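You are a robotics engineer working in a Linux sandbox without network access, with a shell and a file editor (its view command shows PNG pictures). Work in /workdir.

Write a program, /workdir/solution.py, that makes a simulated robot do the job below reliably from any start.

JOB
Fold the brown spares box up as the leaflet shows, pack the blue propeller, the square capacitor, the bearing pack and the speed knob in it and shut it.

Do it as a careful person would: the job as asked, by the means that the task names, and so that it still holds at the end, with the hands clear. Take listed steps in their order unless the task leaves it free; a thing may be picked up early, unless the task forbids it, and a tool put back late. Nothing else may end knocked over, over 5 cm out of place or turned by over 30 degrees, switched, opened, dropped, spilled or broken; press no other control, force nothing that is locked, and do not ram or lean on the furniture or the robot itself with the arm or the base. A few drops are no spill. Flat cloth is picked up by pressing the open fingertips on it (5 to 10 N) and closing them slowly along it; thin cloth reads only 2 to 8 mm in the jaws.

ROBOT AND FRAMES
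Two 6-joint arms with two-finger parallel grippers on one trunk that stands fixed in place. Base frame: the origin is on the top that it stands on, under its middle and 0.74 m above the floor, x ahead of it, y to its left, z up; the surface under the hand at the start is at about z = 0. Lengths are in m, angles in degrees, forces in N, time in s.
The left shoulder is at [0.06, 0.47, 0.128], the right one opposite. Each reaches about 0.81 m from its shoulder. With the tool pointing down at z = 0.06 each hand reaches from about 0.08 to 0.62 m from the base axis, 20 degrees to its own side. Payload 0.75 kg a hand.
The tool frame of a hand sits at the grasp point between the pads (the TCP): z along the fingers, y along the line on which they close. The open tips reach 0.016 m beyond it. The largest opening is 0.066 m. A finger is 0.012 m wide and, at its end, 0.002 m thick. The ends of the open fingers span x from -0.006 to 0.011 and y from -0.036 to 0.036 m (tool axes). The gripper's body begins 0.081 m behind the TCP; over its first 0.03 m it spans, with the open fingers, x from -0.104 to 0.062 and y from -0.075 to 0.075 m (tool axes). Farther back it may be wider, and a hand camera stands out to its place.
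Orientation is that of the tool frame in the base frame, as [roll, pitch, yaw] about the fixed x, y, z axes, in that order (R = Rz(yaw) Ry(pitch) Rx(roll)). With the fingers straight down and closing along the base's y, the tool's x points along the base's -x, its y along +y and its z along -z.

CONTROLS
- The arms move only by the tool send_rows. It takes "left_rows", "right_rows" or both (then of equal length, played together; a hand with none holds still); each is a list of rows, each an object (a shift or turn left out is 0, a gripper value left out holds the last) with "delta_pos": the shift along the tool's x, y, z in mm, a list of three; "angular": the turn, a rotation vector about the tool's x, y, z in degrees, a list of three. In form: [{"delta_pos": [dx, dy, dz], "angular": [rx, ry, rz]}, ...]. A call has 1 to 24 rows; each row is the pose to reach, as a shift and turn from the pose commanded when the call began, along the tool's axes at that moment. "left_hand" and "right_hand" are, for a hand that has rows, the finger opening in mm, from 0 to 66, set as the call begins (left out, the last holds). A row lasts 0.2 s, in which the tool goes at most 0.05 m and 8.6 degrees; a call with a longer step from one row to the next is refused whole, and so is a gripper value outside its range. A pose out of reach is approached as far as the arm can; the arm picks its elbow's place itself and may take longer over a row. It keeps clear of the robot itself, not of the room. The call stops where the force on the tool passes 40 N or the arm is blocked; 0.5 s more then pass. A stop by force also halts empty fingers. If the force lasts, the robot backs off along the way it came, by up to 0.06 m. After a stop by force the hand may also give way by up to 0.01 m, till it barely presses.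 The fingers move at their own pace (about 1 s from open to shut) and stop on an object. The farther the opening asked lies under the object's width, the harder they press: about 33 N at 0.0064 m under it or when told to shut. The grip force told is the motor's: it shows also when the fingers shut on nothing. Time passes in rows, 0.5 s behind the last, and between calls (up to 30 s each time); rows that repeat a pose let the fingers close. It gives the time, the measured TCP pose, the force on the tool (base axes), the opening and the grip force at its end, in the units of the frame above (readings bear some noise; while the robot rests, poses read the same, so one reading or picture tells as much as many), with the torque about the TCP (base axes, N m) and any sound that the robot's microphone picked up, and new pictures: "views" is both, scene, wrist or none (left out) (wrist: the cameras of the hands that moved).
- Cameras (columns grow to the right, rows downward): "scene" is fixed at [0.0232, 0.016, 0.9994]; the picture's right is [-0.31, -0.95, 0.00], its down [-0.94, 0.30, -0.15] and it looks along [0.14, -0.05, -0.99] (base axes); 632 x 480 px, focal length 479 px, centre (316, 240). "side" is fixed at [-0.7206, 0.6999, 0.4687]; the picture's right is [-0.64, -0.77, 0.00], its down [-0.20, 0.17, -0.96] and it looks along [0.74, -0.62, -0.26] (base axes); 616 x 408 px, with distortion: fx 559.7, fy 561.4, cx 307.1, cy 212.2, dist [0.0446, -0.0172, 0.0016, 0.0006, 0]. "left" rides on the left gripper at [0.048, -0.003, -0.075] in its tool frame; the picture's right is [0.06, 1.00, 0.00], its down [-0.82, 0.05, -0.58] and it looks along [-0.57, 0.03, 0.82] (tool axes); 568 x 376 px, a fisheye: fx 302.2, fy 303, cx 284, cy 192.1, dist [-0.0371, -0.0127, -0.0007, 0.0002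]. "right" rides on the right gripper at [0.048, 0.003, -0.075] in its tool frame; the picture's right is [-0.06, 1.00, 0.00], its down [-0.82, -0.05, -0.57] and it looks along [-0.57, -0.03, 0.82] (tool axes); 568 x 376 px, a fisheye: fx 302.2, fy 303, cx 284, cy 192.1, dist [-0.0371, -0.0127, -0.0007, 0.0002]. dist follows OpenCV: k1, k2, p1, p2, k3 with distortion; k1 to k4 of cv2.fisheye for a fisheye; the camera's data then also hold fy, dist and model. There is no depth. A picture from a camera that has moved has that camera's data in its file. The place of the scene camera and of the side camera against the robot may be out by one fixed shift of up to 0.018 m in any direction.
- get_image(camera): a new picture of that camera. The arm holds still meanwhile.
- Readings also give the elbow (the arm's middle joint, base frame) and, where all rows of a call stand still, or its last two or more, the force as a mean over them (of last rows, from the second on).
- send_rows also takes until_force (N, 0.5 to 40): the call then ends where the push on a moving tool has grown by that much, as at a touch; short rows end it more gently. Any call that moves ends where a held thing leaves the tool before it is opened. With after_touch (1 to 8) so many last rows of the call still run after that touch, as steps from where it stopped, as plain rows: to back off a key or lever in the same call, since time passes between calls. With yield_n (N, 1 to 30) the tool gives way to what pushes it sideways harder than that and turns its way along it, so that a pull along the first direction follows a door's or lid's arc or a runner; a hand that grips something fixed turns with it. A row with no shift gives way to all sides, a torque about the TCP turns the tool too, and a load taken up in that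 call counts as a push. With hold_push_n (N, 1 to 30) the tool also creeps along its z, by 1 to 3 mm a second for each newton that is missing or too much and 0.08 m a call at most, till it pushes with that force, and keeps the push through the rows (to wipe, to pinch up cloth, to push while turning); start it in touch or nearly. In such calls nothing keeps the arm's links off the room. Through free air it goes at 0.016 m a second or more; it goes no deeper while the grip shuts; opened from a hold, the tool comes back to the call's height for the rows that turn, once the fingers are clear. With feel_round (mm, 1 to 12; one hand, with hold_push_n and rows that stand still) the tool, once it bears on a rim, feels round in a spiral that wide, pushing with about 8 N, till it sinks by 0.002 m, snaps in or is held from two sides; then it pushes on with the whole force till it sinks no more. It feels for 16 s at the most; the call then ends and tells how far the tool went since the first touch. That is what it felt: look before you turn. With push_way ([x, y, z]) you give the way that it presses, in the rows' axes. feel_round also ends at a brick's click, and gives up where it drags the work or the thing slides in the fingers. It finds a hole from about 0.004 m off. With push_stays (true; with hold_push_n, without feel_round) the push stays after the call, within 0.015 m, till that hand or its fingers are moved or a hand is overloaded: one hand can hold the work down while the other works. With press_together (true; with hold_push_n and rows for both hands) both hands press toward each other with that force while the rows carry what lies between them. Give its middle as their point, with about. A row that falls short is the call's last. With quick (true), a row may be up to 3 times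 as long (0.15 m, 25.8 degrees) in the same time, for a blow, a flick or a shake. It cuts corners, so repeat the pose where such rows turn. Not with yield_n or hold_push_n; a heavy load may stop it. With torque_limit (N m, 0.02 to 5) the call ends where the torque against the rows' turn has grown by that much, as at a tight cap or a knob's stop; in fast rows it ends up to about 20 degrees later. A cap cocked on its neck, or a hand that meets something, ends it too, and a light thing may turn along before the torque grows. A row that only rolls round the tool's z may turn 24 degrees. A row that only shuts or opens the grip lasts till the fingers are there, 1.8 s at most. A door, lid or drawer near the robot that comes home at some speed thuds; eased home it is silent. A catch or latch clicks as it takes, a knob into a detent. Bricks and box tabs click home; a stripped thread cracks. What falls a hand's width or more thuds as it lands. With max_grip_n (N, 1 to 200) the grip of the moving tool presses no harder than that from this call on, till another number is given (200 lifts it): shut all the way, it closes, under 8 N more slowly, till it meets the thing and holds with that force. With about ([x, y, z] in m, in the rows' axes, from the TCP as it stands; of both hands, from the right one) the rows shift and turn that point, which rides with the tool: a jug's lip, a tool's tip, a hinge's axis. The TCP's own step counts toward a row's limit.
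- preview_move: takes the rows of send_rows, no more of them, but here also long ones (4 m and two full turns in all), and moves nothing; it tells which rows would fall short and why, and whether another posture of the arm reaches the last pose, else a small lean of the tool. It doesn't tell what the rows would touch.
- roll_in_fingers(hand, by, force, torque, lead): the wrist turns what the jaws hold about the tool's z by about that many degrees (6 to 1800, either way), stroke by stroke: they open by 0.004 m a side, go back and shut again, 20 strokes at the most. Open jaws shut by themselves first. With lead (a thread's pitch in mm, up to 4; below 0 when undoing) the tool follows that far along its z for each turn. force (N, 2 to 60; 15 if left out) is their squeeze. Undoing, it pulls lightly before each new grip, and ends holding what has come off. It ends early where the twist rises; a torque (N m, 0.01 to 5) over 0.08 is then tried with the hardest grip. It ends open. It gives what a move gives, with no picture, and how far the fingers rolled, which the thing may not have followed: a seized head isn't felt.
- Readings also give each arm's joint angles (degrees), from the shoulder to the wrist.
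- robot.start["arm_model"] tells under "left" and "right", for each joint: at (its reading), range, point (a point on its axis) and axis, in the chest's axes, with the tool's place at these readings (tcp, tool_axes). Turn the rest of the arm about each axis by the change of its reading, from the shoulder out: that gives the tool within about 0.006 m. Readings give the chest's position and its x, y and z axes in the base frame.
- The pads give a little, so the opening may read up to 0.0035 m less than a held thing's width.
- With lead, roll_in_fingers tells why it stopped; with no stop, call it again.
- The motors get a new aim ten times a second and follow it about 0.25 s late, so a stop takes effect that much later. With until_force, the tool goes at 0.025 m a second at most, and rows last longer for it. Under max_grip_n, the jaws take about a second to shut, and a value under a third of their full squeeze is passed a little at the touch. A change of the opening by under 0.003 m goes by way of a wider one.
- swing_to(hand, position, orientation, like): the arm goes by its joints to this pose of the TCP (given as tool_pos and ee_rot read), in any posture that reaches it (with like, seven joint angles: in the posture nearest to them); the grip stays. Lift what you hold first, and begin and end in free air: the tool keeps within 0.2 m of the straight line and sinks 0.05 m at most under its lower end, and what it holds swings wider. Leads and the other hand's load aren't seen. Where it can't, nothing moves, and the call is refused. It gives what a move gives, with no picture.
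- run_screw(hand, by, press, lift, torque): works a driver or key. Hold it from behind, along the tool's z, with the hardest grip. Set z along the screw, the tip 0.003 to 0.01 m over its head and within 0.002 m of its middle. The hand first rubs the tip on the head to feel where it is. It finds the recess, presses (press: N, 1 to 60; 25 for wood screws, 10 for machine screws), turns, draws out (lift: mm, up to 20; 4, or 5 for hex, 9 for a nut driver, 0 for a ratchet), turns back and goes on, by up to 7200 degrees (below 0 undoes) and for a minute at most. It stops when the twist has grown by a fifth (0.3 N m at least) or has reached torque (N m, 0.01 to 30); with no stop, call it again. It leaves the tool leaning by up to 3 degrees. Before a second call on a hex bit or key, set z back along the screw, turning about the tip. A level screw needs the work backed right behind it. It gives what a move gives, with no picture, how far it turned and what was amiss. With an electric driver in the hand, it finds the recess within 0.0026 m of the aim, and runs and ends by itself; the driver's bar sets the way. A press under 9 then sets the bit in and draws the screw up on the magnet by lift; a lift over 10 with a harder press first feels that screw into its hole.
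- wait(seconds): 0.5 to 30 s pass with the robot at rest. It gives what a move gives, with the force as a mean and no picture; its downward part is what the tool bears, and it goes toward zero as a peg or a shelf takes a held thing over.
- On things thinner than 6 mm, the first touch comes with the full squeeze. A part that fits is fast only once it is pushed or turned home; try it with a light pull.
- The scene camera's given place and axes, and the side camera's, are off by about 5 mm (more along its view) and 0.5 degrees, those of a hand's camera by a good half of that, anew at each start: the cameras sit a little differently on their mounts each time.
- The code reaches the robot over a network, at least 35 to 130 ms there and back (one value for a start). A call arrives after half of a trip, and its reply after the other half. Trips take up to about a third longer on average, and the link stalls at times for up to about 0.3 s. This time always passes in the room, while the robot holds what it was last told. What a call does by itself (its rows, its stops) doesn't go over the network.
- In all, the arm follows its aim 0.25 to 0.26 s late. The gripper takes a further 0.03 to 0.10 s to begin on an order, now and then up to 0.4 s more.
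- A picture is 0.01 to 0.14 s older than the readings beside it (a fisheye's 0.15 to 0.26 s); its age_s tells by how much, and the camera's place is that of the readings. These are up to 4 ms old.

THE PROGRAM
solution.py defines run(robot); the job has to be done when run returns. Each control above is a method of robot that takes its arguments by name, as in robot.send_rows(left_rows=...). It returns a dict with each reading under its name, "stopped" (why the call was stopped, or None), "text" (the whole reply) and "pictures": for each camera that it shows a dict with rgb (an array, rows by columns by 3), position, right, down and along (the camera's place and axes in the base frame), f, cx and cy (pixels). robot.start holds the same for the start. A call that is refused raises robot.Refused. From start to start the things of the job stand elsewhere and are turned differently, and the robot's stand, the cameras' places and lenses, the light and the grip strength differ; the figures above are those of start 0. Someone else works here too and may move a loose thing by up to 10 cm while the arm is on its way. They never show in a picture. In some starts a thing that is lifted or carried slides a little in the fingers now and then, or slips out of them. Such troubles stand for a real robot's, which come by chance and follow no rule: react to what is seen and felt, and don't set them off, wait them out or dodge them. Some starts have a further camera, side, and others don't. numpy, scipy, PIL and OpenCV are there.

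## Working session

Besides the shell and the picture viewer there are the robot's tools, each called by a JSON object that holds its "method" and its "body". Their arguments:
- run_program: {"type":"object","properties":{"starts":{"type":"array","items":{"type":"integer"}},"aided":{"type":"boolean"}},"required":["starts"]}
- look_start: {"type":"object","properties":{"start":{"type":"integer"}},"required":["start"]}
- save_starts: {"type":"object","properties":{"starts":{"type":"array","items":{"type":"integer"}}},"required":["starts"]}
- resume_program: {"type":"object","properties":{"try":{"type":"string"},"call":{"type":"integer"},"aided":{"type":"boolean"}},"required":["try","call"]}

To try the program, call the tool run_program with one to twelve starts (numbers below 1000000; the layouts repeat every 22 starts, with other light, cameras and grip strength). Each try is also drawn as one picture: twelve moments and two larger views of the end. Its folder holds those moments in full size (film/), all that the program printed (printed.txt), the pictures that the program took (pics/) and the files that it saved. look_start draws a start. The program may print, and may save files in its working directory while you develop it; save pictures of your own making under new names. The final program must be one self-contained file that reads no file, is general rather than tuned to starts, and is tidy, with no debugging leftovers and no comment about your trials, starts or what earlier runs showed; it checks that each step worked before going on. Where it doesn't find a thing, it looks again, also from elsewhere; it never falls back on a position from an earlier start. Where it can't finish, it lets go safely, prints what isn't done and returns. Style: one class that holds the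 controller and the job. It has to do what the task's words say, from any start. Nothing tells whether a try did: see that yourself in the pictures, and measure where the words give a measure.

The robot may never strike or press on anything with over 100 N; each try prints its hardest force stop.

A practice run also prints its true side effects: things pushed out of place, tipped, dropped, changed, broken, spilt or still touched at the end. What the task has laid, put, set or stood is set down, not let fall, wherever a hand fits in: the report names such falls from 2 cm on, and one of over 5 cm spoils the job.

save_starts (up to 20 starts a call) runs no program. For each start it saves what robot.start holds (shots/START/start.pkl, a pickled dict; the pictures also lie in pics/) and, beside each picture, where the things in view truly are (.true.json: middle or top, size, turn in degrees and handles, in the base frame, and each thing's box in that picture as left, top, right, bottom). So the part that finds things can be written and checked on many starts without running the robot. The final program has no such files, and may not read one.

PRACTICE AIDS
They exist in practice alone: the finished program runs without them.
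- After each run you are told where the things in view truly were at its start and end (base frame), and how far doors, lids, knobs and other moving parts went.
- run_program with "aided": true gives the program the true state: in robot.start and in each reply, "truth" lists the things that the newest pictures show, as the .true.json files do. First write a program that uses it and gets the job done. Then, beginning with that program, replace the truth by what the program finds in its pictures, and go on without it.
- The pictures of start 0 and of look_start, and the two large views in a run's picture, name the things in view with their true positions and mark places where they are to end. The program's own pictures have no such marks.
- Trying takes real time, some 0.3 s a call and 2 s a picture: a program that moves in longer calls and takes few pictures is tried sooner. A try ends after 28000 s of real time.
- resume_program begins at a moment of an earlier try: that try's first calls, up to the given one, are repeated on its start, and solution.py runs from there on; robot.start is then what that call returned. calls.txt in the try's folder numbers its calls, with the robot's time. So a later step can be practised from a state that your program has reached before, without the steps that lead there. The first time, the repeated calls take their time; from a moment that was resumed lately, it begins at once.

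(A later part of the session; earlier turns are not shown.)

```bash
cd /workdir && sed -n 430,900p dev/main.py
```

```text
        return np.median(pixels[grey] / light[grey, None], 0)

    def picture(self, name):
        view = dict(self.robot.get_image(camera=name)["pictures"][name], name=name, place=self.place)
        seat = self.mirror @ pose(1000 * np.array(view["position"]), squared([view[k] for k in ("right", "down", "along")]))
        if name in HANDS:
            view.update(joints=self.read_joints(name), opening=self.opening(name))
            seat = inv(self.read_pose(name)) @ seat
        red, green, blue = cv2.split(cv2.GaussianBlur(np.float32(view["rgb"] / self.grey[name]), (0, 0), 0.8))
        light = red + green + blue
        warm = (red - blue) / (light + 10)
        dark = light < 0.5 * np.percentile(light, 75)
        card = np.clip((warm - 0.075) / 0.035, -1, 1)
        card[(card < 0) & (dark | (warm < -0.08))] = 0
        return dict(view, seat=seat, light=light, warm=warm, green=(green - red) / (light + 10), dark=dark, card=card)

    def camera(self, view):
        name = view["name"]
        m = view["seat"] @ twist(self.mount[name])
        return self.chain(name, view["joints"] + self.offset[name])[0] @ m if name in HANDS else m

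    def pixels(self, view, points):
        """Where bench-frame points show in a picture."""
        x, y, z = np.moveaxis(at(inv(self.camera(view)), points), -1, 0)
        k = view.get("dist", np.zeros(5))
        if view.get("model") == "fisheye":
            r = np.hypot(x, y) + 1e-9
            t = np.minimum(np.arctan2(r, z), 1.45)
            s = t * np.polyval([*k[3::-1], 1], t * t) / r
            a, b = x * s, y * s
        else:
            a, b = x / z, y / z
            r2 = a * a + b * b
            s = np.polyval([k[4], k[1], k[0], 1], r2)
            a, b = (a * s + 2 * k[2] * a * b + k[3] * (r2 + 2 * a * a), b * s + 2 * k[3] * a * b + k[2] * (r2 + 2 * b * b))
        return np.stack([view["f"] * a + view["cx"], view.get("fy", view["f"]) * b + view["cy"]], -1)

    def from_above(self, view, image, grid):
        """An image of a view resampled on a grid of points; NaN outside the picture and behind the fingers."""
        top = cv2.remap(np.float32(image), np.float32(self.pixels(view, grid)), None, cv2.INTER_LINEAR, borderValue=np.nan)
        if view["name"] in HANDS:
            x, y, z = np.moveaxis(at(inv(self.camera(view)), grid) @ view["seat"][:3, :3].T, -1, 0)
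            top[((x < -0.38 * z) & (45 * abs(y) > (8 - view["opening"] / 2) * x)) | (np.hypot(x, y) > 1.2 * z)] = np.nan
        return top

    @staticmethod
    def match(evidence, grid, outlines, yaws, margin):
        """The score (2 at best) and the x, y and yaw at which a shape has most evidence inside and least around it."""
        evidence = cv2.GaussianBlur(np.nan_to_num(evidence), (0, 0), 1.0)
        reach = int((max(np.linalg.norm(o, axis=1).max() for o in outlines) + margin) / CELL) + 2
        best = (-np.inf, None)
        for yaw in yaws:
            inside = np.zeros((2 * reach + 1,) * 2, np.uint8)
            for outline in outlines:
                fill(inside, outline @ rot(Z, yaw)[:2, :2].T / CELL + reach)
            around = (cv2.distanceTransform(1 - inside, cv2.DIST_L2, 5) < margin / CELL) & (inside == 0)
            scores = cv2.filter2D(evidence, -1, inside / inside.sum() - around / around.sum(), borderType=cv2.BORDER_CONSTANT)
            if scores.max() > best[0]:
                best = (scores.max(), np.array([*grid.reshape(-1, 3)[scores.argmax(), :2], yaw]))
        return best

    def panel(self, name, **angles):
        """Takes points of the flat blank to where they are in the box frame, at the known or the given angles."""
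        parent, point, axis, _ = PANELS[name]
        if parent is None:
            return np.eye(4)
        return self.panel(parent, **angles) @ hinge([*point, 1.5], axis, angles.get(name, self.angle(name)))

    def angle(self, name):
        return self.fold[name][0]

    def card_edges(self, place):
        """Points along every panel's edge, on its outer and on its inner face, and the edge's direction."""
        frames = [lying(*place) @ self.panel(name) for name in EDGES]
        faces = [np.vstack([at(m, p + z * Z) for m, (p, _) in zip(frames, EDGES.values())]) for z in (0, 3)]
        return np.array(faces), np.vstack([way @ m[:3, :3].T for m, (_, way) in zip(frames, EDGES.values())])

    def silhouette(self, view):
        mask = np.zeros(view["card"].shape, np.uint8)
        for face in self.pixels(view, self.card_edges(view["place"])[0]):
            for outline in np.split(face, np.cumsum([len(p) for p, _ in EDGES.values()])[:-1]):
                fill(mask, outline)
        return mask

    def find_edges(self, view, reach):
        """Pairs points on the model's silhouette with card edges within reach pixels of them."""
        faces, ways = self.card_edges(view["place"])
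        uv, mask = self.pixels(view, faces), self.silhouette(view)
        across = unit(self.pixels(view, faces[0] + ways) - uv[0])[:, ::-1] * [1, -1]
        index, normal = np.tile(np.arange(len(ways)), 2), np.vstack([across, -across])
        face = (uv[:, index] * normal).sum(-1).argmax(0)
        start = uv[face, index]

        def probe(image, steps, order):
            spots = start[:, None] + np.array(steps)[:, None] * normal[:, None]
            return map_coordinates(np.float32(image), [spots[..., 1], spots[..., 0]], order=order, cval=np.nan)

        keep = (probe(mask, [-4, -2, 2, 4, 7], 0) == [1, 1, 0, 0, 0]).all(1)
        index, normal, face, start = index[keep], normal[keep], face[keep], start[keep]
        steps = np.arange(-reach - 4, reach + 5)
        warm, card = probe(np.clip(view["warm"], -0.02, 0.17), steps, 1), probe(view["card"], steps, 1)
        drop = np.nan_to_num(warm[:, 3:-5] - warm[:, 5:-3])
        good = (card[:, :-8] > 0.3) & (card[:, 8:] < -0.5) & (drop > 0.015)
        k = (drop * good * (1 - 0.5 * (steps[4:-4] / reach) ** 2))[:, 1:-1].argmax(1) + 1
        before, peak, after = (drop[np.arange(len(k)), k + j] for j in (-1, 0, 1))
        shift = k - reach + np.clip(0.5 * (after - before) / np.maximum(2 * peak - before - after, 1e-6), -1, 1)
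        keep = good[np.arange(len(k)), k]
        return face[keep], index[keep], (start + shift[:, None] * normal)[keep], normal[keep]

    def fit(self, views, unknowns, reaches):
        """Adjusts arrays in place, each given with its spread, until the model's edges lie on the pictures'.

        Returns the share of the edges that then fit, for each view.
        """
        slots = [(array, i) for array, _ in unknowns for i in range(len(array))]
        spread = np.concatenate([np.broadcast_to(s, len(array)) for array, s in unknowns])
        moved = np.zeros(len(slots))

        def misses():
            faces = {key: self.card_edges(place)[0] for key, place in {id(v["place"]): v["place"] for v in views}.items()}
            return [((found - self.pixels(v, faces[id(v["place"])][face, index])) * normal).sum(1)
                    for v, (face, index, found, normal) in zip(views, pairs)]

        for reach in reaches:
            pairs = [self.find_edges(v, reach if v["name"] in HANDS else max(3, reach // 2)) for v in views]
            miss, slopes = np.concatenate(misses()), []
            for array, i in slots:
                array[i] += 0.01
                slopes.append((miss - np.concatenate(misses())) / 0.01)
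                array[i] -= 0.01
            jac, step = np.array(slopes).T, np.zeros(len(slots))
            for scale in (reach, reach / 2, reach / 4, reach / 6):
                weight = 0.1 / (1 + ((miss - jac @ step) / max(scale, 1)) ** 2)
                step = np.linalg.solve(jac.T @ (jac * weight[:, None]) + np.diag(spread ** -2.),
                                       jac.T @ (weight * miss) - moved / spread ** 2)
            for (array, i), change in zip(slots, step):
                array[i] += change
            moved += step
        return np.array([(abs(m) < 2.5).sum() / (len(m) + 5) for m in misses()])

    def survey(self, h, *creases):
        """Measures where the box is, and the angles of creases, each given as (panel, expected, least, most)."""
        self.go(h, hold=2)
        views = [self.picture(h), self.picture("scene")]
        for name, expected, _, _ in creases:
            self.fold[name][0] = expected
        for name, expected, least, most in creases:
            def cover(angle):
                self.fold[name][0] = angle
                return sum((v["card"] * self.silhouette(v)).sum() for v in views) - 4 * abs(angle - expected)

            self.fold[name][0] = max([expected, *range(least, most + 1, 4)], key=cover)
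        unknowns = [(self.place, [20, 20, 8]), *((self.fold[crease[0]], 6) for crease in creases)]
        for reaches in ((16, 10, 6, 4), (70, 50, 30, 16, 10, 6, 4)):
            if self.fit(views, unknowns, reaches).max() > 0.55:
                return
        raise Trouble("the box does not look as it should")

    def look_from(self, h, point, distance, attitudes):
        """Aims a hand's camera at a point in the first handy attitude (yaw, lean, tilt); None if there is none."""
        for yaw, lean, tilt in attitudes:
            m = hand(point, yaw, lean, 0, tilt) @ pose(TIP - [48, 0, -75] - distance * unit([-0.4, 0, 1]))
            if self.is_handy(h, m) and self.sprawl(m) < 150:
                self.travel(h, m, grip={h: 66}, hold=3)
                return self.picture(h)
        return None

    @staticmethod
    def sprawl(m):
        """How far the gripper sticks out toward the things that stand along the long sides of the bench."""
        body = at(m, np.vstack([HULL, TIP]))
        return (abs(body[:, 0] - 150) - 0.7 * body[:, 2]).max()

    # ------------------------------------------------------------------ getting ready

    def find_blank(self):
        """Finds the flat blank in the scene picture, with the arms out of the way."""
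        for h in HANDS:
            self.stand_by(h)
        for _ in range(3):
            view = self.picture("scene")
            score, place = self.match(self.from_above(view, view["card"], BENCH), BENCH,
                                      [np.array(p[3]) for p in PANELS.values()], range(-180, 180, 4), 25)
            if score > 0.9:
                self.place = view["place"] = place
                self.fit([view], [(place, 20)], (20, 12, 6))
                return view
        raise Trouble("the flat box is not in sight")

    def calibrate(self, attitudes):
        """Finds the blank, and from pictures of it the errors of the joint readings and of the cameras' mounts."""
        for _ in range(3):
            views = [self.find_blank()]
            for h, end in ((self.front, FRONT), (self.back, BACK)):
                for yaw, lean, tilt, out, distance in attitudes:
                    point = np.clip(at(self.box, [0, 40 + end * out, 0]), [130, -200, 0], [220, 30 + 100 * (end + 1), 0])
                    views.append(self.look_from(h, point, distance, [(-end * yaw, -end * (lean + more), tilt * share)
                                                                     for more, share in ((0, 1), (12, 0.5), (25, 0))]))
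                self.stand_by(h)
            views = [v for v in views if v]
            places = {id(v["place"]): v["place"] for v in self.album + views}
            unknowns = [*((place, 30) for place in places.values()), (self.mount["scene"], [15] * 3 + [0.6] * 3)]
            for h in HANDS:
                unknowns += [(self.offset[h], 2), (self.mount[h], [2] * 3 + [0.3] * 3)]
            before = [array.copy() for array, _ in unknowns]
            shares = self.fit(self.album + views, unknowns, (60, 45, 30, 20, 12, 8, 5, 4))
            if np.percentile(shares[-len(views):], 20) > 0.6:
                self.album += views
                self.place = self.place.copy()
                return
            for (array, _), old in zip(unknowns, before):
                array[:] = old
        raise Trouble("the pictures of the flat box do not agree")

    def get_bearings(self):
        for h in HANDS:
            self.anchor(h)
        self.find_blank()
        if abs(self.place[2]) > 90:
            self.build_arms(-1)
        self.calibrate([(0, 0, 20, 130, 300), (45, 25, -15, 90, 290), (90, -10, 0, 150, 280), (140, 25, 10, 90, 290),
                        (75, 15, 25, 110, 320)])

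    # ------------------------------------------------------------------ the spares

    def spot(self, view, names, around, reach):
        """The best match for each named spare within reach of a point; also notes where the bench is bare."""
        low = np.maximum(0, (around[:2] - reach - BENCH[0, 0, :2]) / CELL).astype(int)
        window = np.s_[low[1]:low[1] + int(2 * reach / CELL), low[0]:low[0] + int(2 * reach / CELL)]
        grid = BENCH[window] + 11 * Z
        light, warm, green = (self.from_above(view, view[k], grid) for k in ("light", "warm", "green"))
        grey = (abs(warm) < 0.06) & (abs(green) < 0.04)
        light = light / np.median(np.append(light[grey & (self.from_above(view, view["dark"], grid) < 0.5)], 400))
        signs = {"blue propeller": (-warm - 0.12) / 0.05,
                 "bearing pack": np.minimum(green - 0.06, green + warm - 0.01) / 0.03,
                 "square capacitor": np.minimum((0.55 - light) / 0.1, (0.08 - np.maximum(abs(warm), abs(green))) / 0.02),
                 "speed knob": np.minimum((light - 1.15) / 0.08, (0.08 - np.maximum(abs(warm), abs(green))) / 0.02)}
        self.bare[window] |= grey & (light > 0.65) & (light < 1.25)
        found = {}
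        for name in names:
            sign = np.nan_to_num(np.clip(signs[name], -1, 1))
            sign = cv2.morphologyEx(np.float32(sign), cv2.MORPH_CLOSE, np.ones((5, 5), np.uint8))
            found[name] = self.match(sign, grid, [SPARES[name]["outline"]], range(0, SPARES[name]["period"], 5), 8)
        return found

    def look_down(self, point, distance):
        attitudes = [(yaw, lean, tilt) for lean in (-10, 5, 20, -30) for tilt in (0, -15, 15, -28, 28) for yaw in (90, 45, 135)]
        return self.look_from(self.front, np.array([*point[:2], 0]), distance, attitudes)

    def search(self, names):
        """Looks over the bench in front of the box, and farther afield while a spare is still missing."""
        near = [(260, -420), (300, -220), (180, -130), (70, -220), (180, -320)]
        wide = [(-20, -250), (120, -20), (300, -20), (420, -200), (420, -400), (280, -560)]
        best = dict.fromkeys(names, (0, None))
        self.bare[:] = False
        self.rise(self.front, 150)
        for point in np.array(near + wide, float):
            if tuple(point) in wide and min(score for score, _ in best.values()) > 1.4:
                break
            view = self.look_down(point, 330)
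            for name, found in self.spot(view, names, point, 220).items() if view else ():
                best[name] = max(best[name], found, key=lambda f: f[0])
        for name, (score, place) in best.items():
            if score < 1.1:
                raise Trouble(f"the {name} is not in sight")
            self.spares[name] = place

    def locate(self, name):
        """Looks closely at a spare, following it if it is not where it was last seen."""
        for _ in range(4):
            last = self.spares[name]
            view = self.look_down(last, 220)
            score, place = self.spot(view, [name], last, 170)[name] if view else (0, None)
            if score < 1.2:
                self.search([name])
                continue
            self.spares[name] = place
            if np.linalg.norm(place[:2] - last[:2]) < 20:
                return
        raise Trouble(f"the {name} cannot be seen well enough")

    def best_grasp(self, name, upright):
        """The roomiest handy grasp as (pose, width), or None; an upright one suits the spare's place in the box."""
        x, y, yaw = self.spares[name]
        others = [at(lying(*place), along_outline(SPARES[other]["outline"])[0])[:, :2]
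                  for other, place in self.spares.items() if other != name]
        others = np.vstack([*others, spun([(42, 0)], 36), self.arm[self.front]["point"][0][:2] + spun([(100, 0)], 90)])
        across = [(way, width) for way, width in SPARES[name]["across"] if not upright or width == SPARES[name]["across"][0][1]]
        grasps = []
        for (way, width), flip, lean in itertools.product(across, (-90, 90), (0,) if upright else (0, 20, -20, 35, -35)):
            m = hand([x, y, GRASP_HEIGHT], yaw + way + flip)
            m = hinge([x, y, GRASP_HEIGHT], m[:3, 1], lean) @ m
            tips = at(m, TIP + np.outer([-1, 1], Y) * (width / 2 + 12))[:, None, :2]
            room = np.linalg.norm(others - tips, axis=2).min()
            turn = np.linalg.norm(turn_of(inv(self.goal(self.front)) @ m))
            grasps.append((abs(lean) + width + turn / 10 + 6 * max(0, 15 - room) + max(0, self.sprawl(m) - 170), m, width))
        return next(((m, width) for _, m, width in sorted(grasps, key=lambda g: g[0]) if self.is_handy(self.front, m)), None)

    def pick(self, name, grasp):
        """Grips a spare and returns the tool's pose relative to it."""
        h, (m, width) = self.front, grasp
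        self.travel(h, pose(55 * Z) @ m, grip={h: 66}, hold=3)
        score, place = self.spot(self.picture(h), [name], self.spares[name], 90)[name]
        if score < 0.8 or np.linalg.norm((place - self.spares[name])[:2]) > 8:
            raise Trouble(f"the {name} has moved")
        self.move({h: pose(25 * Z) @ m}, grip={h: width + 15}, speed=60)
        self.move({h: m}, speed=40, hold=1)
        self.move({}, grip={h: 0}, hold=4)
        if self.opening(h) < 12:
            raise Trouble(f"the {name} is not between the fingers")
        return inv(lying(*self.spares[name])) @ m

    def carry(self, name, path, speed=110):
        """Takes the held spare along a path of tool poses, keeping track of where it is if it slips out."""
        try:
            for m in path:
                self.travel(self.front, m, speed=speed, carrying=True)
                if self.opening(self.front) < 12:
                    raise Trouble(f"the {name} has slipped out")
        finally:
            self.spares[name][:2] = at(self.tool(self.front), TIP)[:2]

    def set_down(self, name, m):
        h = self.front
        self.carry(name, [pose(10 * Z) @ m], 60)
        self.move({h: m}, speed=25, hold=2, carrying=True)
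        self.move({}, grip={h: self.opening(h) + 8}, hold=3)
        self.move({h: pose(60 * Z) @ m}, speed=80)

    @staticmethod
    def cross_out(cells, place, outline):
        fill(cells, (at(lying(*place), np.insert(outline, 2, 0, 1)) - BENCH[0, 0]) / CELL, 0)

    def work_room(self, places):
        """For each point of the bench, the distance to the room that the blank needs at these places."""
        free = np.ones(BENCH.shape[:2], np.uint8)
        for place, outline in itertools.product(places, [p[3] for p in PANELS.values()] + [FINGER_ROOM]):
            self.cross_out(free, place, outline)
        return cv2.distanceTransform(free, cv2.DIST_L2, 5) * CELL

    def park(self, name, room):
        """Moves a spare to a bare spot that is easy to reach and out of the box's way."""
        h, radius = self.front, SPARES[name]["radius"]
        self.locate(name)
        grasp = self.best_grasp(name, upright=False)
        if grasp is None:
            raise Trouble(f"the {name} is out of reach")
        x, y = BENCH[..., 0], BENCH[..., 1]
        bare = cv2.morphologyEx(np.uint8(self.bare), cv2.MORPH_CLOSE, np.ones((5, 5), np.uint8))
        for other in self.spares.keys() - {name}:
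            self.cross_out(bare, self.spares[other], SPARES[other]["outline"])
        gap = np.minimum(cv2.distanceTransform(bare, cv2.DIST_L2, 5) * CELL, room) - radius
        out = np.linalg.norm(BENCH[..., :2] - self.arm[h]["point"][0][:2], axis=2)
        way = np.linalg.norm(BENCH[..., :2] - self.spares[name][:2], axis=2)
        table_end = max(self.card_edges(place)[0][..., 0].max() for place in (self.place, WORK_PLACE))
        allowed = (out > 197) & (x > 60) & (x < table_end - 35) & (y > -515)
        merit = np.where(allowed, np.minimum(gap, 18) - way / 50, -np.inf)
        spot = BENCH.reshape(-1, 3)[merit.argmax()]
        held = inv(lying(*self.spares[name])) @ grasp[0]
        places = [np.array([*spot[:2], self.spares[name][2] + turn]) for turn in (0, -30, 30, -60, 60, -90, 90, -135, 135)]
        place = next((p for p in places if self.is_handy(h, lying(*p) @ held)), None)
        if merit.max() < -2 or place is None:
            raise Trouble(f"there is no room to put the {name} aside")
        self.pick(name, grasp)
        self.carry(name, [pose(27 * Z) @ grasp[0], pose(27 * Z) @ lying(*place) @ held])
        self.set_down(name, lying(*place) @ held)
        self.spares[name] = place
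        return True

    def clear_bench(self):
        """Puts aside the spares that lie where the blank will be slid and folded."""
        for _ in range(4):
            self.search(list(SPARES))
            room = self.work_room(np.linspace(self.place, WORK_PLACE, 12))
            cells = {name: np.int32((p[:2] - BENCH[0, 0, :2]) / CELL) for name, p in self.spares.items()}
            in_the_way = [name for name, (i, j) in cells.items() if room[j, i] < SPARES[name]["radius"] + 8]
            if not in_the_way:
                return
            for name in reversed(in_the_way):
                self.persist(lambda _: self.park(name, room), f"the {name} could not be put aside", 6)
        raise Trouble("the spares stay in the way")

    def slide_blank(self, number):
        """Slides the blank, under two fingertips, to where both hands reach all of it."""
        self.rise(self.front, 110)
        self.travel(self.front, hand(at(self.box, [0, -140, 0]) * [0.5, 1, 0] + [95, 0, 130], 90, 20), grip={self.front: 66})
        self.survey(self.front)
        if (abs(self.place - WORK_PLACE) < np.multiply([4, 6, 1.5], 1 + number / 4)).all():
            return True
        paths = {}
        for h, y, leans in ((self.front, -140, (20, 35)), (self.back, 110, (-20, 0, 12, 24))):
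            spot = [np.clip(170 - at(self.box, [0, y, 0])[0], -60, 60), y, 3]
            points = [at(lying(*place), spot) for place in np.linspace(self.place, WORK_PLACE, 5)]
            lean = next((a for a in leans if self.is_handy(h, hand(points[0], 0, a))), leans[-1])
            paths[h] = [hand(p, 0, lean) for p in points]
            self.travel(h, pose(100 * Z) @ paths[h][0], grip={h: 0})
        self.move({h: pose(15 * Z) @ path[0] for h, path in paths.items()}, speed=100)
        self.move({h: path[0] for h, path in paths.items()}, speed=40)
        force = 9 + 2 * number
        self.move({}, push=dict.fromkeys(HANDS, -force * Z))
        self.move(paths, speed=30, hold=1,
                  push={h: force * (0.5 * unit(path[-1][:3, 3] - path[0][:3, 3]) - Z) for h, path in paths.items()})
        self.move({}, push=dict.fromkeys(HANDS, NO_FORCE))
        self.move({h: pose(60 * Z) @ path[-1] for h, path in paths.items()}, speed=80)
        self.find_blank()
        return False

    def position_blank(self):
        self.persist(self.slide_blank, "the flat box does not slide to the middle", 7)
        self.calibrate([(0, 0, 25, 130, 260), (0, 35, -25, 130, 240), (50, -15, -20, 150, 230), (100, 0, 0, 170, 200),
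                        (150, 20, 10, 110, 260), (90, 45, 0, 60, 230), (60, 15, 30, 60, 300), (-45, 10, 0, 130, 240)])

    # ------------------------------------------------------------------ the job

    def steps(self):
        return [("find the flat box", self.get_bearings),
                ("make room for it", self.clear_bench),
                ("slide it between the arms", self.position_blank)]

    def run(self):
        steps = self.steps()
        for i, (_, step) in enumerate(steps):
            try:
                step()
            except (Trouble, self.robot.Refused) as trouble:
                print(f"Stopped, because {trouble}. Not done: {'; '.join(what for what, _ in steps[i:])}.")
                return


def run(robot):
    BoxPacker(robot).run()
```

```bash
cd /workdir && wc dev/*.py && cat dev/job.py
```

```text
   18    58  1256 dev/clear.py
  240  1241  9965 dev/core.py
   82   249  4392 dev/ctl.py
   69   253  4662 dev/dbg.py
   39    76  2514 dev/flat.py
   29    63  1390 dev/geo.py
  189  1962 12884 dev/job.py
  189  1962 12884 dev/job_proven.py
  860  5409 43428 dev/main.py
   75   271  4624 dev/spy.py
   27    78  1506 dev/stage.py
 1817 11622 99505 total
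from core import *
TIP = np.array([3.3, 0, 16.6])

def hand(p, yaw=90, lean=0, finger=0):
    r = rot(X, lean) @ rot(Z, yaw) @ np.diag([-1., 1, -1])
    return pose(p - r @ (TIP + finger * Y), r)

def arc(point, axis, start, end, m):
    steps = np.linspace(start, end, int(np.ceil(abs(end - start) / 6)) + 1)[1:]
    return [hinge(np.array(point, float), axis, a) @ m for a in steps]

class Job(Core):
    front, back = 'right', 'left'
    def go(s, h, path=(), grip=None, push=None, **k):
        s.move({h: [s.box @ m for m in np.reshape(path, (-1, 4, 4))]}, grip=None if grip is None else {h: grip},
               push=None if push is None else {h: s.box[:3, :3] @ push}, **k)
    def here(s, h): return inv(s.box) @ s.goal(h)
    def rise(s, h, z=70, **k):
        m = s.here(h); s.go(h, [m] * (4 if s.push[h].any() else 0) + [pose([0, 0, max(0, z - at(m, TIP)[2])]) @ m], push=np.zeros(3), **k)
    def press(s, h, x, y, force):
        yaw, lean = (0, 40) if h == s.front else (0, -40)
        s.go(h, hand([x, y, 70], yaw, lean), grip=0)
        s.go(h, hand([x, y, 5], yaw, lean), speed=70); s.go(h, push=-force * Z)
    def feel(s, h, m):
        s.go(h, pose(8 * Z) @ m, speed=80); s.go(h, pose(-1.5 * Z) @ m, speed=20, hold=2)
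        z = at(inv(s.box) @ s.tool(h) @ inv(m), at(m, TIP) * [1, 1, 0])[2]; print('table', z); return z
    def pause(s, t): s.heard(s.robot.wait(seconds=t))
    def side(s, d):
        F, H = s.front, s.back; crease = ([d * 86.5, 0, 1.5], -d * Y)
        s.go(F, hand([0, -140, 70])); s.press(H, d * 15, 55, 20); s.look('held')
        g = lambda x, y, z, yaw=90 + 5 * d: hand([d * x, y, z], yaw)
        for y in (-133, -134.5, -132):
            s.go(F, g(114, -144, 40), grip=44)
            z = s.feel(F, g(114, -144, 0))
            s.go(F, [g(114, -144, z + 1.8), g(109, -142, z + 1.8), g(109, -137, z + 1.5), g(109.5, y, z + 1)], speed=15, push=[-d, 0, 0])
            s.go(F, g(109.5, y, z), push=-2 * Z); s.log('fwd')
            s.go(F, grip=0, hold=4); s.log('shut')
            m = g(109.5, y, z + .3)
            try:
                if s.reply[F + '_width'] < .01: raise Trouble('missed')
                s.go(F, arc(*crease, 0, 55, m) + arc(*crease, 55, 28, m), push=[0, 0, 0], carrying=True); break
            except Trouble as e: print(e); s.rise(F, 40)
        s.go(F, grip=42, hold=2); s.go(F, s.here(F) @ pose([0, 0, -40])); s.look('25')
        g = lambda a, r: hand(at(hinge(np.array(crease[0]), crease[1], a), [d * (86.5 + r), -45, 0]), 90, 25, -24 * d)
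        way = lambda a: rot(crease[1], a) @ Z
        s.go(F, [pose([0, -40, 45]) @ g(8, 52), pose([0, 0, 45]) @ g(8, 52), g(8, 52)], grip=52, speed=80); s.log('over')
        s.go(F, [g(10, 44), g(30, 40), g(50, 38), g(70, 38)], speed=50, push=2 * way(70)); s.log('70')
        s.go(F, [g(90, 38), g(110, 38), g(125, 38), g(135, 38), g(146, 38)], speed=50, push=4 * way(135), hold=2); s.log('138')
        s.pause(8); s.log('held')
        s.go(F, [g(120, 38), g(100, 38), g(80, 40), g(60, 46)], speed=50, push=0 * Z)
        s.rise(F); s.rise(H); s.look('done')
    def far(s): s.side(1)
    def near(s): s.side(-1)
    def ear(s, h, d, e):
        crease = ([d * 87.5, e * 75.7, 0], d * e * Z)
        m = hand([d * 87, e * (75.7 + 43), 33], -90 * d * e); first = arc(*crease, 0, 12, m)[-1]
        over = pose([d * 10, 0, 0]) @ first
        s.go(h, hand([0, e * 130, 80], 0), grip=44)
        s.go(h, pose(40 * Z) @ over); s.go(h, over, speed=60); s.go(h, first, grip=0, hold=4)
        s.go(h, arc(*crease, 12, 159, m)); s.log('159', h); s.pause(8)
        s.go(h, arc(*crease, 159, 96, m)); s.go(h, grip=20, hold=1); s.rise(h); s.look('free')
    def fears(s):
        s.press(s.back, 0, 55, 20); s.look(); s.ear(s.front, 1, -1); s.ear(s.front, -1, -1); s.rise(s.back)
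    def flift(s):
        F = s.front; s.go(F, hand([0, -190, 70], 0, 0, -25), grip=50)
        s.press(s.back, 0, -10, 22); s.look('held')
        for lean, f in ((10, 7), (20, 11)):
            z = 0
            g = lambda a, r, dz=0: hand(np.array([0, -79.2, z + dz]) + rot(X, -a) @ [0, -r, 0], 0, lean, -25)
            s.go(F, g(10, 112), push=0 * Z); z = s.feel(F, g(0, 103))
            s.go(F, g(0, 100), push=[0, f, -3], speed=5, hold=1); s.log('scoop')
            s.go(F, g(3, 100), push=[0, f, 1]); s.log('3')
            s.go(F, g(8, 100), push=[0, f, 1]); s.log('8')
            s.go(F, [g(a, 100 - a / 20) for a in range(12, 28, 4)], speed=60, push=[0, f, -1]); s.log('24')
            if s.truth['FW']['now'] > 4: break
        s.go(F, [g(a, 100 - a / 20) for a in range(28, 50, 4)], speed=60, push=[0, 4, -2]); s.log('48'); s.pause(4)
        s.go(F, [g(35, 100), g(20, 108), g(20, 120)], push=0 * Z); s.look('free')
    def roll(s):
        F = s.front; s.rise(s.back); s.press(s.back, 0, 40, 20); s.look()
        def wall(a, b):
            top = min(95, max(b / 2, .9 * b - 12))
            return hinge(np.array([0, -79.2, 1.5]), -X, a) @ hinge(np.array([0, -127.1, 1.5]), -X, top) @ hinge(np.array([0, -133.8, 1.5]), -X, b - top)
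        spot = lambda a, b: at(wall(a, b), [0, -172, 0])
        s.go(F, [hand([0, -200, 40], 0, 40), hand([0, -190, 8], 0, 40)], grip=0)
        s.go(F, [hand(spot(a, 0), 0, 40) for a in (6, 20, 40, 60, 75, 90)], speed=80); s.pause(5)
        s.go(F, [hand(spot(a, 0), 0, 40) for a in (70, 40)], speed=80)
        s.go(F, hand(spot(40, 0), 0, 30, 28), grip=56, hold=3)
        s.go(F, [hand(spot(a, 0), 0, 30, 28) for a in (65, 90)], speed=60); s.log('b0')
        for b, lean in ((30, 20), (60, 10), (90, 0), (120, -4)):
            s.go(F, [hand(spot(90, c), 0, lean, 28) for c in (b - 15, b)], speed=40, push=6 * wall(90, b)[:3, 2])
        for b in (130, 142, 154):
            p = spot(90, b); w = p[1] + 81
            s.go(F, hand(p, 0, -4, w / 2), speed=40, grip=w, push=[0, 2, 7 * wall(90, b)[2, 2]]); s.log(f'b{b}')
        s.go(F, hand([0, -68, 10], 0, -4), speed=30, push=-5 * Z); s.log('low')
        s.go(F, hand([0, -75, 9], 0, -2), speed=30, grip=0, hold=4, push=0 * Z); s.log('clamp'); s.pause(6); s.log('6s')
        s.go(F, grip=40, hold=3); s.log('open'); s.rise(F, 90); s.rise(s.back, 90); s.log('free')
    def seat(s):
        s.go(s.back, hand([0, 130, 100], 0))
        s.pin(0, 24); s.log('seat'); s.rise(s.front)
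    def pin(s, x, force):
        F = s.front; s.go(F, hand([x, -72, 75], 90), grip=20); s.go(F, hand([x, -72, 53], 90), speed=40); s.go(F, push=-force * Z)
    def clasp(s, x):
        F = s.front; m = hinge(np.array([x, -75.8, 34]), Y, x / 4) @ hand([x, -75.8, 34], 0)
        s.go(F, pose(40 * Z) @ m, grip=36); s.go(F, m, speed=60); s.go(F, grip=0, hold=3); s.go(F, push=-10 * Z)
    def unclasp(s):
        s.go(s.front, push=0 * Z); s.go(s.front, grip=30, hold=1); s.rise(s.front)
    def bears(s):
        for d in (1, -1):
            s.look(); s.clasp(-55 * d); s.look(); s.ear(s.back, d, 1); s.go(s.back, pose([0,60,0]) @ s.here(s.back)); s.unclasp()
        s.go(s.back, hand([0, 200, 90], 0)); s.clasp(0)
    def bwall(s):
        F, H = s.front, s.back; s.look(); m = s.here(F)
        tilt = lambda t: hinge(np.array([0, -80.7, 0]), X, t)
        g = lambda t, a, lag=0: tilt(t) @ s.lid(a, 0) @ hand([0, 296, 1.5], 0, -90 - lag)
        way = lambda a: rot(X, a) @ Y
        s.go(F, push=0 * Z); s.go(F, pose(-20 * Y) @ m, speed=50); s.go(F, push=-10 * Z); s.look(); m = s.here(F)
        s.go(H, [hand([0, 250, 170], 0, -10), g(34, -2) @ pose(-45 * Z)], grip=66)
        s.go(F, arc([0, -80.7, 0], X, 0, 34, m), spin=20); s.log('tilt')
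        s.go(H, g(34, -2), speed=60); s.go(H, grip=0, hold=5); s.log('grip', H)
        s.go(F, push=0 * Z); s.go(F, grip=30, hold=1); s.go(F, s.here(F) @ pose(-40 * Z)); s.log('free')
        p = lambda t, z: tilt(t) @ hand([0, 25, z], 0, 25 - t * .6)
        s.go(F, p(34, 60), grip=0); s.go(F, p(34, 5), speed=60)
        ts = np.linspace(34, 0, 7)
        s.move({F: [s.box @ p(t, 3) for t in ts], H: [s.box @ g(t, (34 - t) * 1.3) for t in ts]}, speed=50, push={F: s.box[:3, :3] @ [0, -3, -12], H: s.box[:3, :3] @ way(45) * 5})
        s.go(F, push=-25 * Z); s.log('down', H); s.look()
        for a in (60, 78, 96): s.go(H, [g(0, a - 9, 8), g(0, a, 8)], push=6 * way(a + 15)); s.log(a, H)
        s.pause(8); s.go(H, [g(0, a) for a in (85, 75, 65, 55)], push=0 * Z); s.go(H, grip=50, hold=2); s.go(H, s.here(H) @ pose(-50 * Z)); s.look('free')
    def lid(s, a, b): return hinge(np.array([0, 79.1, 1.5]), X, a) @ hinge(np.array([0, 127.1, 1.5]), X, b)
    def wings(s):
        H = s.back
        for d in (1, -1):
            s.look(); a, b = 50, 0; L = s.lid(a, b)
            r = axes([-d, -.75, 0], -d * Z); m = pose([d * 101, 240, 1.5] - r @ TIP, r); crease = ([d * 81.7, 0, 1.5], -d * Y)
            s.go(H, [L @ pose([0, 0, 70]) @ m @ pose([0, 0, -60]), L @ m @ pose([0, 0, -50])], grip=50); s.go(H, L @ m, speed=70)
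            s.go(H, grip=0, hold=5); s.log('shut', H)
            s.go(H, L @ arc(*crease, 0, 140, m)); s.log('140', H); s.pause(8)
            s.go(H, L @ arc(*crease, 140, 85, m)); s.go(H, grip=30, hold=2); s.go(H, s.here(H) @ pose([0, 0, -70])); s.look('free')
    def crimp(s, frame, skew, end):
        """frame: origin on the crease, y outward along the flat tab, z to the inside"""
        H = s.back; d = 1 if skew >= 0 else -1; r = rot(Z, skew) @ axes(-Y, -d * Z)
        def g(f, w, back=0):
            return frame @ pose(rot(X, f) @ [0, 29, -1.5] - w / 2 * Z - r @ (TIP + back * Z), r)
        s.go(H, [pose(50 * Z) @ g(80, 58, 50), g(80, 58, 35)], grip=58); s.go(H, [g(80, 58), g(100, 58), g(122, 58)], speed=40); s.log('122', H)
        for f in (122, 135, (135 + end) / 2, end):
            w = 29 * np.sin(np.radians(f)) + 2.5
            s.go(H, g(f, w), grip=w, speed=30, push=-4 * frame[:3, 1]); s.log(f, H)
        s.pause(8); s.go(H, g(100, 50), grip=50, push=0 * Z, speed=40); s.go(H, g(80, 50, 45)); s.look('free')
    def lidnow(s):
        s.look(); s.log('lid', s.back); return s.truth['BW']['now'], s.truth['LID']['now']
    def crimps(s):
        for d in (1,):
            L = s.lid(*s.lidnow()); s.crimp(L @ pose([d * 81.7, 225, 1.5], rot(Z, -90 * d)), 37 * d, 158)
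            s.go(s.back, L @ pose(70 * Z) @ inv(L) @ s.here(s.back))
            s.go(s.back, hand([0, 200, 260], 0, -30))
    def flap(s):
        H = s.back; a, b = s.lidnow()
        panel = lambda a, f: s.lid(a, b) @ hinge(np.array([0, 275, 1.5]), X, f)
        m = hand([0, 299, 1.5], 0, -90)
        s.go(H, panel(a, 0) @ m @ pose(-60 * Z), grip=60); s.go(H, panel(a, 0) @ m, speed=70); s.go(H, grip=0, hold=5)
        s.go(H, [panel(a - (a - 22) * t, 88 * t) @ m for t in np.linspace(0, 1, 12)]); s.log('88', H)
        g = lambda a, f, lean, w: hand(at(panel(a, f), [0, 302, 0]), 0, lean, w / 2)
        s.go(H, g(24, 100, 10, 14), grip=14); s.go(H, g(28, 110, -5, 50), grip=50, hold=2); s.log('open', H)
        s.go(H, [g(30, f, -5, 50) for f in (120, 130, 138)], speed=40); s.log('138', H); s.pause(8)
        s.go(H, [g(32, f, -5, 50) for f in (110, 80, 60)], speed=40, push=0 * Z)
        s.go(H, s.here(H) @ pose(-50 * Z)); s.go(s.back, hand([0, 200, 260], 0, -30)); s.look('free')
    def flap2(s):
        s.crimp(s.lid(*s.lidnow()) @ pose([0, 275, 1.5]), 0, 168)
    def astride(s, b, gap=3):
        L = s.lid(90, b); p = np.array([0, 80.6 + gap, 35]); o = at(L, [0, 127.1, 0]) - p; u = L[:3, 1]
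        q = o + u * (np.sqrt((o @ u) ** 2 - o @ o + 66 ** 2) - o @ u)
        return hand(p, 0, np.degrees(np.arctan(q[2] / q[1])), 33)
    def lidup(s):
        F, H = s.front, s.back
        g = lambda a, b, r, lean, w=0: hand(at(s.lid(a, b), [0, 127.1 + r, 0]), 0, lean, -w / 2)
        s.rise(F, 90); s.look()
        s.go(F, hand([0, -75, 80], 90, 50), grip=30); s.go(F, hand([0, -73, 55], 90, 50), speed=40); s.go(F, push=-12 * Z)
        s.go(H, g(28, 5, 175, -30), grip=0); s.go(H, g(28, 5, 135, -40))
        s.go(H, [g(60, 10, 125, -45), g(88, 15, 125, -35), g(90, 35, 100, -42)], speed=100)
        s.go(H, g(90, 40, 45, -42, 66), speed=50, grip=66); s.go(H, [s.astride(44, 10), s.astride(55)], speed=40); s.log('55', H)
    def shut(s):
        F, H = s.front, s.back; g = s.astride
        f = lambda y, z: hand([0, y, z], 90, 55)
        s.go(H, g(60), speed=30); s.go(F, push=0 * Z); s.go(F, [f(-85, 60), f(-95, 85)]); s.go(H, g(69), speed=20); s.log('67')
        s.go(F, f(-63, 80), speed=30); s.log('tuck')
        s.move({F: s.box @ f(-65, 58), H: s.box @ g(82, 1)}, speed=20); s.log('78')
        s.go(H, g(88, 1), speed=20); s.log('85'); s.go(F, [f(-75, 60), f(-100, 80)]); s.log('83')
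        s.go(H, g(91, 1), speed=20, push=-8 * Z); s.log('90', H)
        s.go(F, [hand([0, -55, 75], 90, 45), hand([0, -55, 54], 90, 45)], speed=30); s.go(F, push=-10 * Z); s.pause(10); s.log('held')
        s.rise(H, 160); s.log('back free'); s.rise(F, 160); s.log('free'); s.pause(20); s.look()
```

```bash
cd /workdir && cat dev/dbg.py && cat tools/m tools/o tools/v && cat tools/dry2.py
```

```text
import sys,pickle,traceback
from core import *
np.set_printoptions(precision=1,suppress=True,linewidth=200)
DOWN=np.diag([-1.,1,-1])
SHORT={'left side':'LS','right side':'RS','left front ear':'LFE','right front ear':'RFE','left back ear':'LBE','right back ear':'RBE','front wall':'FW','wall top':'WT','inner wall':'IW','back wall':'BW','lid':'LID','lid flap':'FL','left lid wing':'LW','right lid wing':'RW'}
MARK={k:rot(Z,-.13)@v-[0,0,.5] for k,v in pickle.load(open('/workdir/dev/marks.pkl','rb')).items()}
TREE=dict(RS=('box',-Y),LS=('box',Y),RFE=('RS',-X),LFE=('LS',-X),RBE=('RS',X),LBE=('LS',X),FW=('box',-X),WT=('FW',-X),IW=('WT',-X),BW=('box',X),LID=('BW',X),FL=('LID',X),RW=('LID',-Y),LW=('LID',Y))
def tframe(k,A): return np.eye(4) if k=='box' else tframe(TREE[k][0],A)@hinge(MARK[k,'pivot'],TREE[k][1],A[k])
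def truebox(truth):
    from scipy.optimize import least_squares
    b=truth['box'];P=[];Q=[];A={k:t['now'] for k,t in truth.items() if 'now' in t and t.get('n')==b.get('n')}
    for (k,w),p in MARK.items():
        try: P.append(at(tframe(k,A),p));Q.append(np.ravel(truth[k][w])*1000)
        except KeyError: P=P[:len(Q)]
    B=pose(np.array(b['centre'])*1000-[0,0,2],rot(Z,b['yaw']));w=np.array([0,0,1,1,1,1.]) if b['tilt'] or b['centre'][2]>.002 else np.array([0,0,100,100,100,1.])
    if b['tilt']: w[2:5]=.01
    return B@twist(least_squares(lambda x:np.r_[(at(B@twist(x),P)-Q).ravel(),x*w],np.zeros(6)).x)
class Dbg:
    n=0;truth=None
    def heard(s,r):
        s.n+=1;super().heard(r);s.note(r)
        extra=[l for l in r['text'].split('\n') if not l.startswith(('left_','right_','time','chest','left joints','right joints'))]
        extra=[l for l in extra if not l.startswith('stops so far')]
        if extra: print('   TEXT',s.n,extra,r['left_ft_force'],r['right_ft_force'])
    def saw(s,r,cam):
        s.n+=1;s.note(r);s.pics=getattr(s,'pics',[])+[dict(cam,n=s.n,truth=dict(s.truth),tools={h:s.tool(h) for h in HANDS})]
    def note(s,r):
        s.truth=s.truth or {}
        for t in r.get('truth',[]) or []:
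            n=t['name'].replace('brown spares ','').replace('box ','');s.truth[SHORT.get(n,n)]=dict(t,n=s.n)
        T=s.truth
        if all(T.get(k,{}).get('n')==s.n for k in('box','LID')) and T.get('BW',{}).get('n')!=s.n and 'pivot' in T['LID']:
            p=at(inv(s.tbox()),np.ravel(T['LID']['pivot'])*1000);T['BW']=dict(now=np.degrees(np.arctan2(p[2]-1.5,p[1]-79.1)),n=s.n)
    def tbox(s):
        return truebox(s.truth)
    def ang(s):
        if 'box' not in s.truth: return ''
        b=s.truth['box']
        B=s.tbox();return f"box {B[:3,3]} {turn_of(B)[2]:.1f} t{b['tilt']} "+' '.join(f"{k}={t['now']:.0f}{'' if t['n']==s.n else '?'}" for k,t in s.truth.items() if 'now' in t and abs(t['now'])>1.4 and (abs(t['now']-89.5)>1.6 or k in('BW','LID','FL','LW','RW')))
    def show(s,h,tag='',B=np.eye(4)):
        M=inv(B)@s.tool(h);C=inv(B)@s.goal(h);t=[0,0,16]
        print(f"{s.n} t={s.reply['time']:.0f} {tag} {h[0]} tip",at(M,t),'err',at(M,t)-at(C,t),'F',B[:3,:3].T@s.reply[h+'_ft_force'],'w',round(s.reply[h+'_width']*1000,1),s.ang())
class D(Dbg,Core):
    def __init__(s,robot):
        sys.stdout=open('out.txt','w',buffering=1)
        if 'arm_model' not in robot.start: robot.start['arm_model']=pickle.load(open('/workdir/shots/2/start.pkl','rb'))['arm_model']
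        super().__init__(robot);s.note(robot.start)
        s.offset=dict(left=np.array([1.5,.4,-.4,-1,-2.9,2.8]),right=np.array([-1.5,-.2,0,2,1.5,-1]))
        s.mount.update(left=np.array([.7,.7,1.3,.1,.1,0]),right=np.array([1.5,-2.4,-.8,-.3,-.3,-.3]))
def tip(p,R,t=(0,0,16)): return pose(np.array(p,float)-R@np.array(t,float),R)
def runner(f):
    def run(robot):
        c=D(robot)
        try: f(c)
        except Exception: print(traceback.format_exc()[-600:])
        pickle.dump(getattr(c,'pics',[]),open('pics.pkl','wb'))
    return run
L,R='left','right';TP=(3.3,0,16)
def place2(c,G=pose([200,30,0])):
    c.swing(L,pose([330,300,200],DOWN));c.swing(R,pose([300,-300,200],DOWN))
    RL=rot(Z,-60)@DOWN;RR=rot(Z,60)@DOWN
    f=lambda B,z:{L:B@tip([0,180,z],RL,TP),R:B@tip([0,-60,z],RR,TP)}
    for k in range(2):
        B=c.tbox();d={h:(f(G,0)[h]-f(B,0)[h])[:3,3] for h in HANDS}
        if max(map(np.linalg.norm,d.values()))<8: break
        c.move(f(B,20),grip={L:0,R:0});c.move(f(B,3),speed=40);c.move({},push={L:[0,0,-8],R:[0,0,-8]})
        c.move(f(G,3),speed=30,spin=10,hold=1,push={h:unit(d[h])*4-8*Z for h in HANDS});c.show(L,'d',G);c.show(R,'d',G);c.move({},push={L:[0,0,0],R:[0,0,0]});c.move(f(G,30),speed=60);c.picture('scene');c.show(L,'up',G)
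    c.move({L:G@tip([100,180,60],RL,TP)})
    return c.tbox()
#!/bin/bash
echo "import sys;sys.path.insert(0,'/workdir/dev')
from spy import *
run=make($1)" > /workdir/solution.py
#!/bin/bash
d=$(ls -d /workdir/runs/* | tail -1); n=$(basename $d | cut -d_ -f1)
for r in /workdir/runs/${n}_*; do echo "== $(basename $r)"; tail -n ${1:-200} $r/out.txt; done; date +%T
#!/usr/bin/env python3
# tools/v [-r run] [-c x0,y0,x1,y1] [-s scale] [-n cols] patterns...  -> view/a.png
import sys,glob,cv2,numpy as np,argparse,os
p=argparse.ArgumentParser();p.add_argument('-r');p.add_argument('-c');p.add_argument('-s',type=float,default=1);p.add_argument('-n',type=int,default=2);p.add_argument('-l',type=int,default=99);p.add_argument('pat',nargs='+');a=p.parse_args()
r=sorted(glob.glob('/workdir/runs/'+(a.r or '*')))[-1]
fs=[f for q in a.pat for f in sorted(glob.glob(f'{r}/pics/*{q}*.png') if '/' not in q else glob.glob(f'{r}/{q}*.png'))][-a.l:]
ims=[]
for f in fs:
    im=cv2.imread(f)
    if a.c: x0,y0,x1,y1=map(int,a.c.split(','));im=im[y0:y1,x0:x1]
    im=cv2.resize(im,None,fx=a.s,fy=a.s,interpolation=cv2.INTER_CUBIC if a.s>1 else cv2.INTER_AREA);cv2.putText(im,os.path.basename(f)[:-4],(3,14),0,.5,(0,0,255),1);ims.append(im)
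h,w=max(i.shape[0] for i in ims),max(i.shape[1] for i in ims);n=min(a.n,len(ims));o=np.zeros((h*-(-len(ims)//n),w*n,3),np.uint8)
for k,i in enumerate(ims): o[k//n*h:k//n*h+i.shape[0],k%n*w:k%n*w+i.shape[1]]=i
cv2.imwrite('/workdir/view/a.png',o);print(r,len(fs),o.shape)
# kinematic dry run of dev/main.py on layouts: python3 tools/dry2.py first last layouts...
import sys,os,pickle,traceback;sys.path[:0]=['/workdir/tools','/workdir/dev']
from lay import things
from clear import cloud,POST
from scipy.spatial import cKDTree
from main import *
import main,spy
main.STIFFNESS*=1e4
class Fake:
    class Refused(Exception): pass
    def __init__(s,n):
        s.start=pickle.load(open(f'/workdir/shots/{n}/start.pkl','rb'));s.k=BoxPacker(s);s.r=dict(s.start);s.P=dict(s.k.sent);s.q=dict(s.k.aim);s.T=things(n);s.w=dict(left=66,right=66);s.seen={}
        l=s.T.get('leaflet') or dict(centre=[-.15,.1,0],yaw=90);s.L=inv(lying(l['centre'][0]*1000,l['centre'][1]*1000,l['yaw']))
    def put(s,h,M):
        s.P[h]=M;s.q[h]=s.k.solve(h,M,s.q[h]);s.r=dict(s.r)
        s.r.update({h+'_tool_pos':M[:3,3]/1000,h+'_ee_rot':Rotation.from_matrix(M[:3,:3]).as_euler('xyz',degrees=True),h+'_joint angles':np.insert(s.q[h],2,0)})
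    def swing_to(s,hand,position,orientation,like): s.put(hand,pose(np.array(position)*1000,Rotation.from_euler('xyz',orientation,degrees=True).as_matrix()));return s.r
    def send_rows(s,**k):
        P=dict(s.P);hs=[h for h in HANDS if h+'_rows' in k];n=len(k[hs[0]+'_rows']);G=[]
        for h in hs:
            if h+'_hand' in k: s.w[h]=k[h+'_hand'];s.r[h+'_width']=s.w[h]/1000 or W()
        for i in list(range(n))[::-3][::-1]:
            for h in hs: r=k[h+'_rows'][i];s.put(h,P[h]@twist(np.r_[r['delta_pos'],r['angular']]))
            (a,la,za),(b,lb,zb)=[cloud(s.k,h,s.q[h],s.w[h]) for h in HANDS];d=lambda p,r:cKDTree(p).query(r)[0].min()
            def leaf(p):
                p=at(s.L,p);return np.max([abs(p[:,0])-210,p[:,1]-96,((p[:,2])*193-(p[:,1]+96.5)*265)/328,p[:,2]-265],0).min()
            ab=np.vstack([a,b]);low=ab[ab[:,2]<135]
            G.append([min(d(a,b),d(a,lb)-35,d(b,la)-35,d(la,lb)-70),min(d(ab,POST),d(la,POST)-35,d(lb,POST)-35,*(np.hypot(low[:,0],low[:,1])-8))-15,min(za,zb),min(leaf(ab),leaf(np.vstack([la,lb]))-35),
               min(min((s.q[h]-s.k.arm[h]['range'][:,0]).min(),(s.k.arm[h]['range'][:,1]-s.q[h]).min(),abs(s.q[h][4])-6) for h in hs)])
        G=np.min(G,0)
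        if (G<[15,15,8,15,4]).any(): w=spy.where();s.seen[w]=np.minimum(s.seen.get(w,G),G)
        s.r['time']+=.2*n+.6;s.r['text']='click';return s.r
    def wait(s,seconds): s.r['time']+=seconds;return s.r
def W():
    w=spy.where()
    return .037 if 'pinch' in w or 'pick' in w else .0085 if 'clasp' in w.split('/')[-1] or 'roll' in w else .002
class Dry(BoxPacker):
    slid=0;npic=0
    def true(s,k):
        t=s.robot.T.get(k) or dict(centre=[.3,-.3*s.mirror[1,1]],yaw=0);M=s.mirror@lying(t['centre'][0]*1000,t['centre'][1]*1000,t['yaw']);return np.array([M[0,3],M[1,3],np.degrees(np.arctan2(-M[0,1],M[1,1]))])
    def picture(s,n): s.npic+=1;return dict(place=s.place)
    def find_blank(s):
        for h in HANDS: s.stand_by(h)
        s.slid|='slide' in spy.where();s.place=WORK_PLACE+DELTA if s.slid else s.true('brown spares box');return dict(place=s.place)
    def fit(s,v,*a): print('views',len(v),end=' ');return np.ones(len(v))
    def survey(s,h,*c,**k):
        for x in c: s.fold[x[0]][0]=x[1]
    def spot(s,v,names,*a):
        s.bare[5:-5,5:-5]=1;return {n:(2,s.spares.get(n,s.true(n)).copy()) for n in names}
DELTA=np.array(eval(os.environ.get('D','0,0,0')))
first,last=map(int,sys.argv[1:3])
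for n in map(int,sys.argv[3:]) if sys.argv[3:] else range(22):
    f=Fake(n);s=Dry(f);print('\n#',n,end=' ')
    try:
        if first:
            if abs(s.true('brown spares box')[2])>90: s.build_arms(-1)
            s.slid=1;s.find_blank();s.spares={k:np.array([300,-300-60*i,20.]) for i,k in enumerate(SPARES)}
        for what,step in s.steps()[first:last+1]: step()
    except Exception: print('FAIL',';'.join(l for l in traceback.format_exc().split('\n')[3:] if not l.startswith('    ')).replace('File "/workdir/dev/main.py", ',''))
    print('t',round(f.r['time']),'pics',s.npic,end='')
    for w,G in f.seen.items(): print('\n   ',' '.join(f'{k}={g:.0f}' for k,g,l in zip('arms post table/shoulder leaflet joint'.split(),G,[15,15,8,15,4]) if g<l),w[-70:],end='')
print()
```

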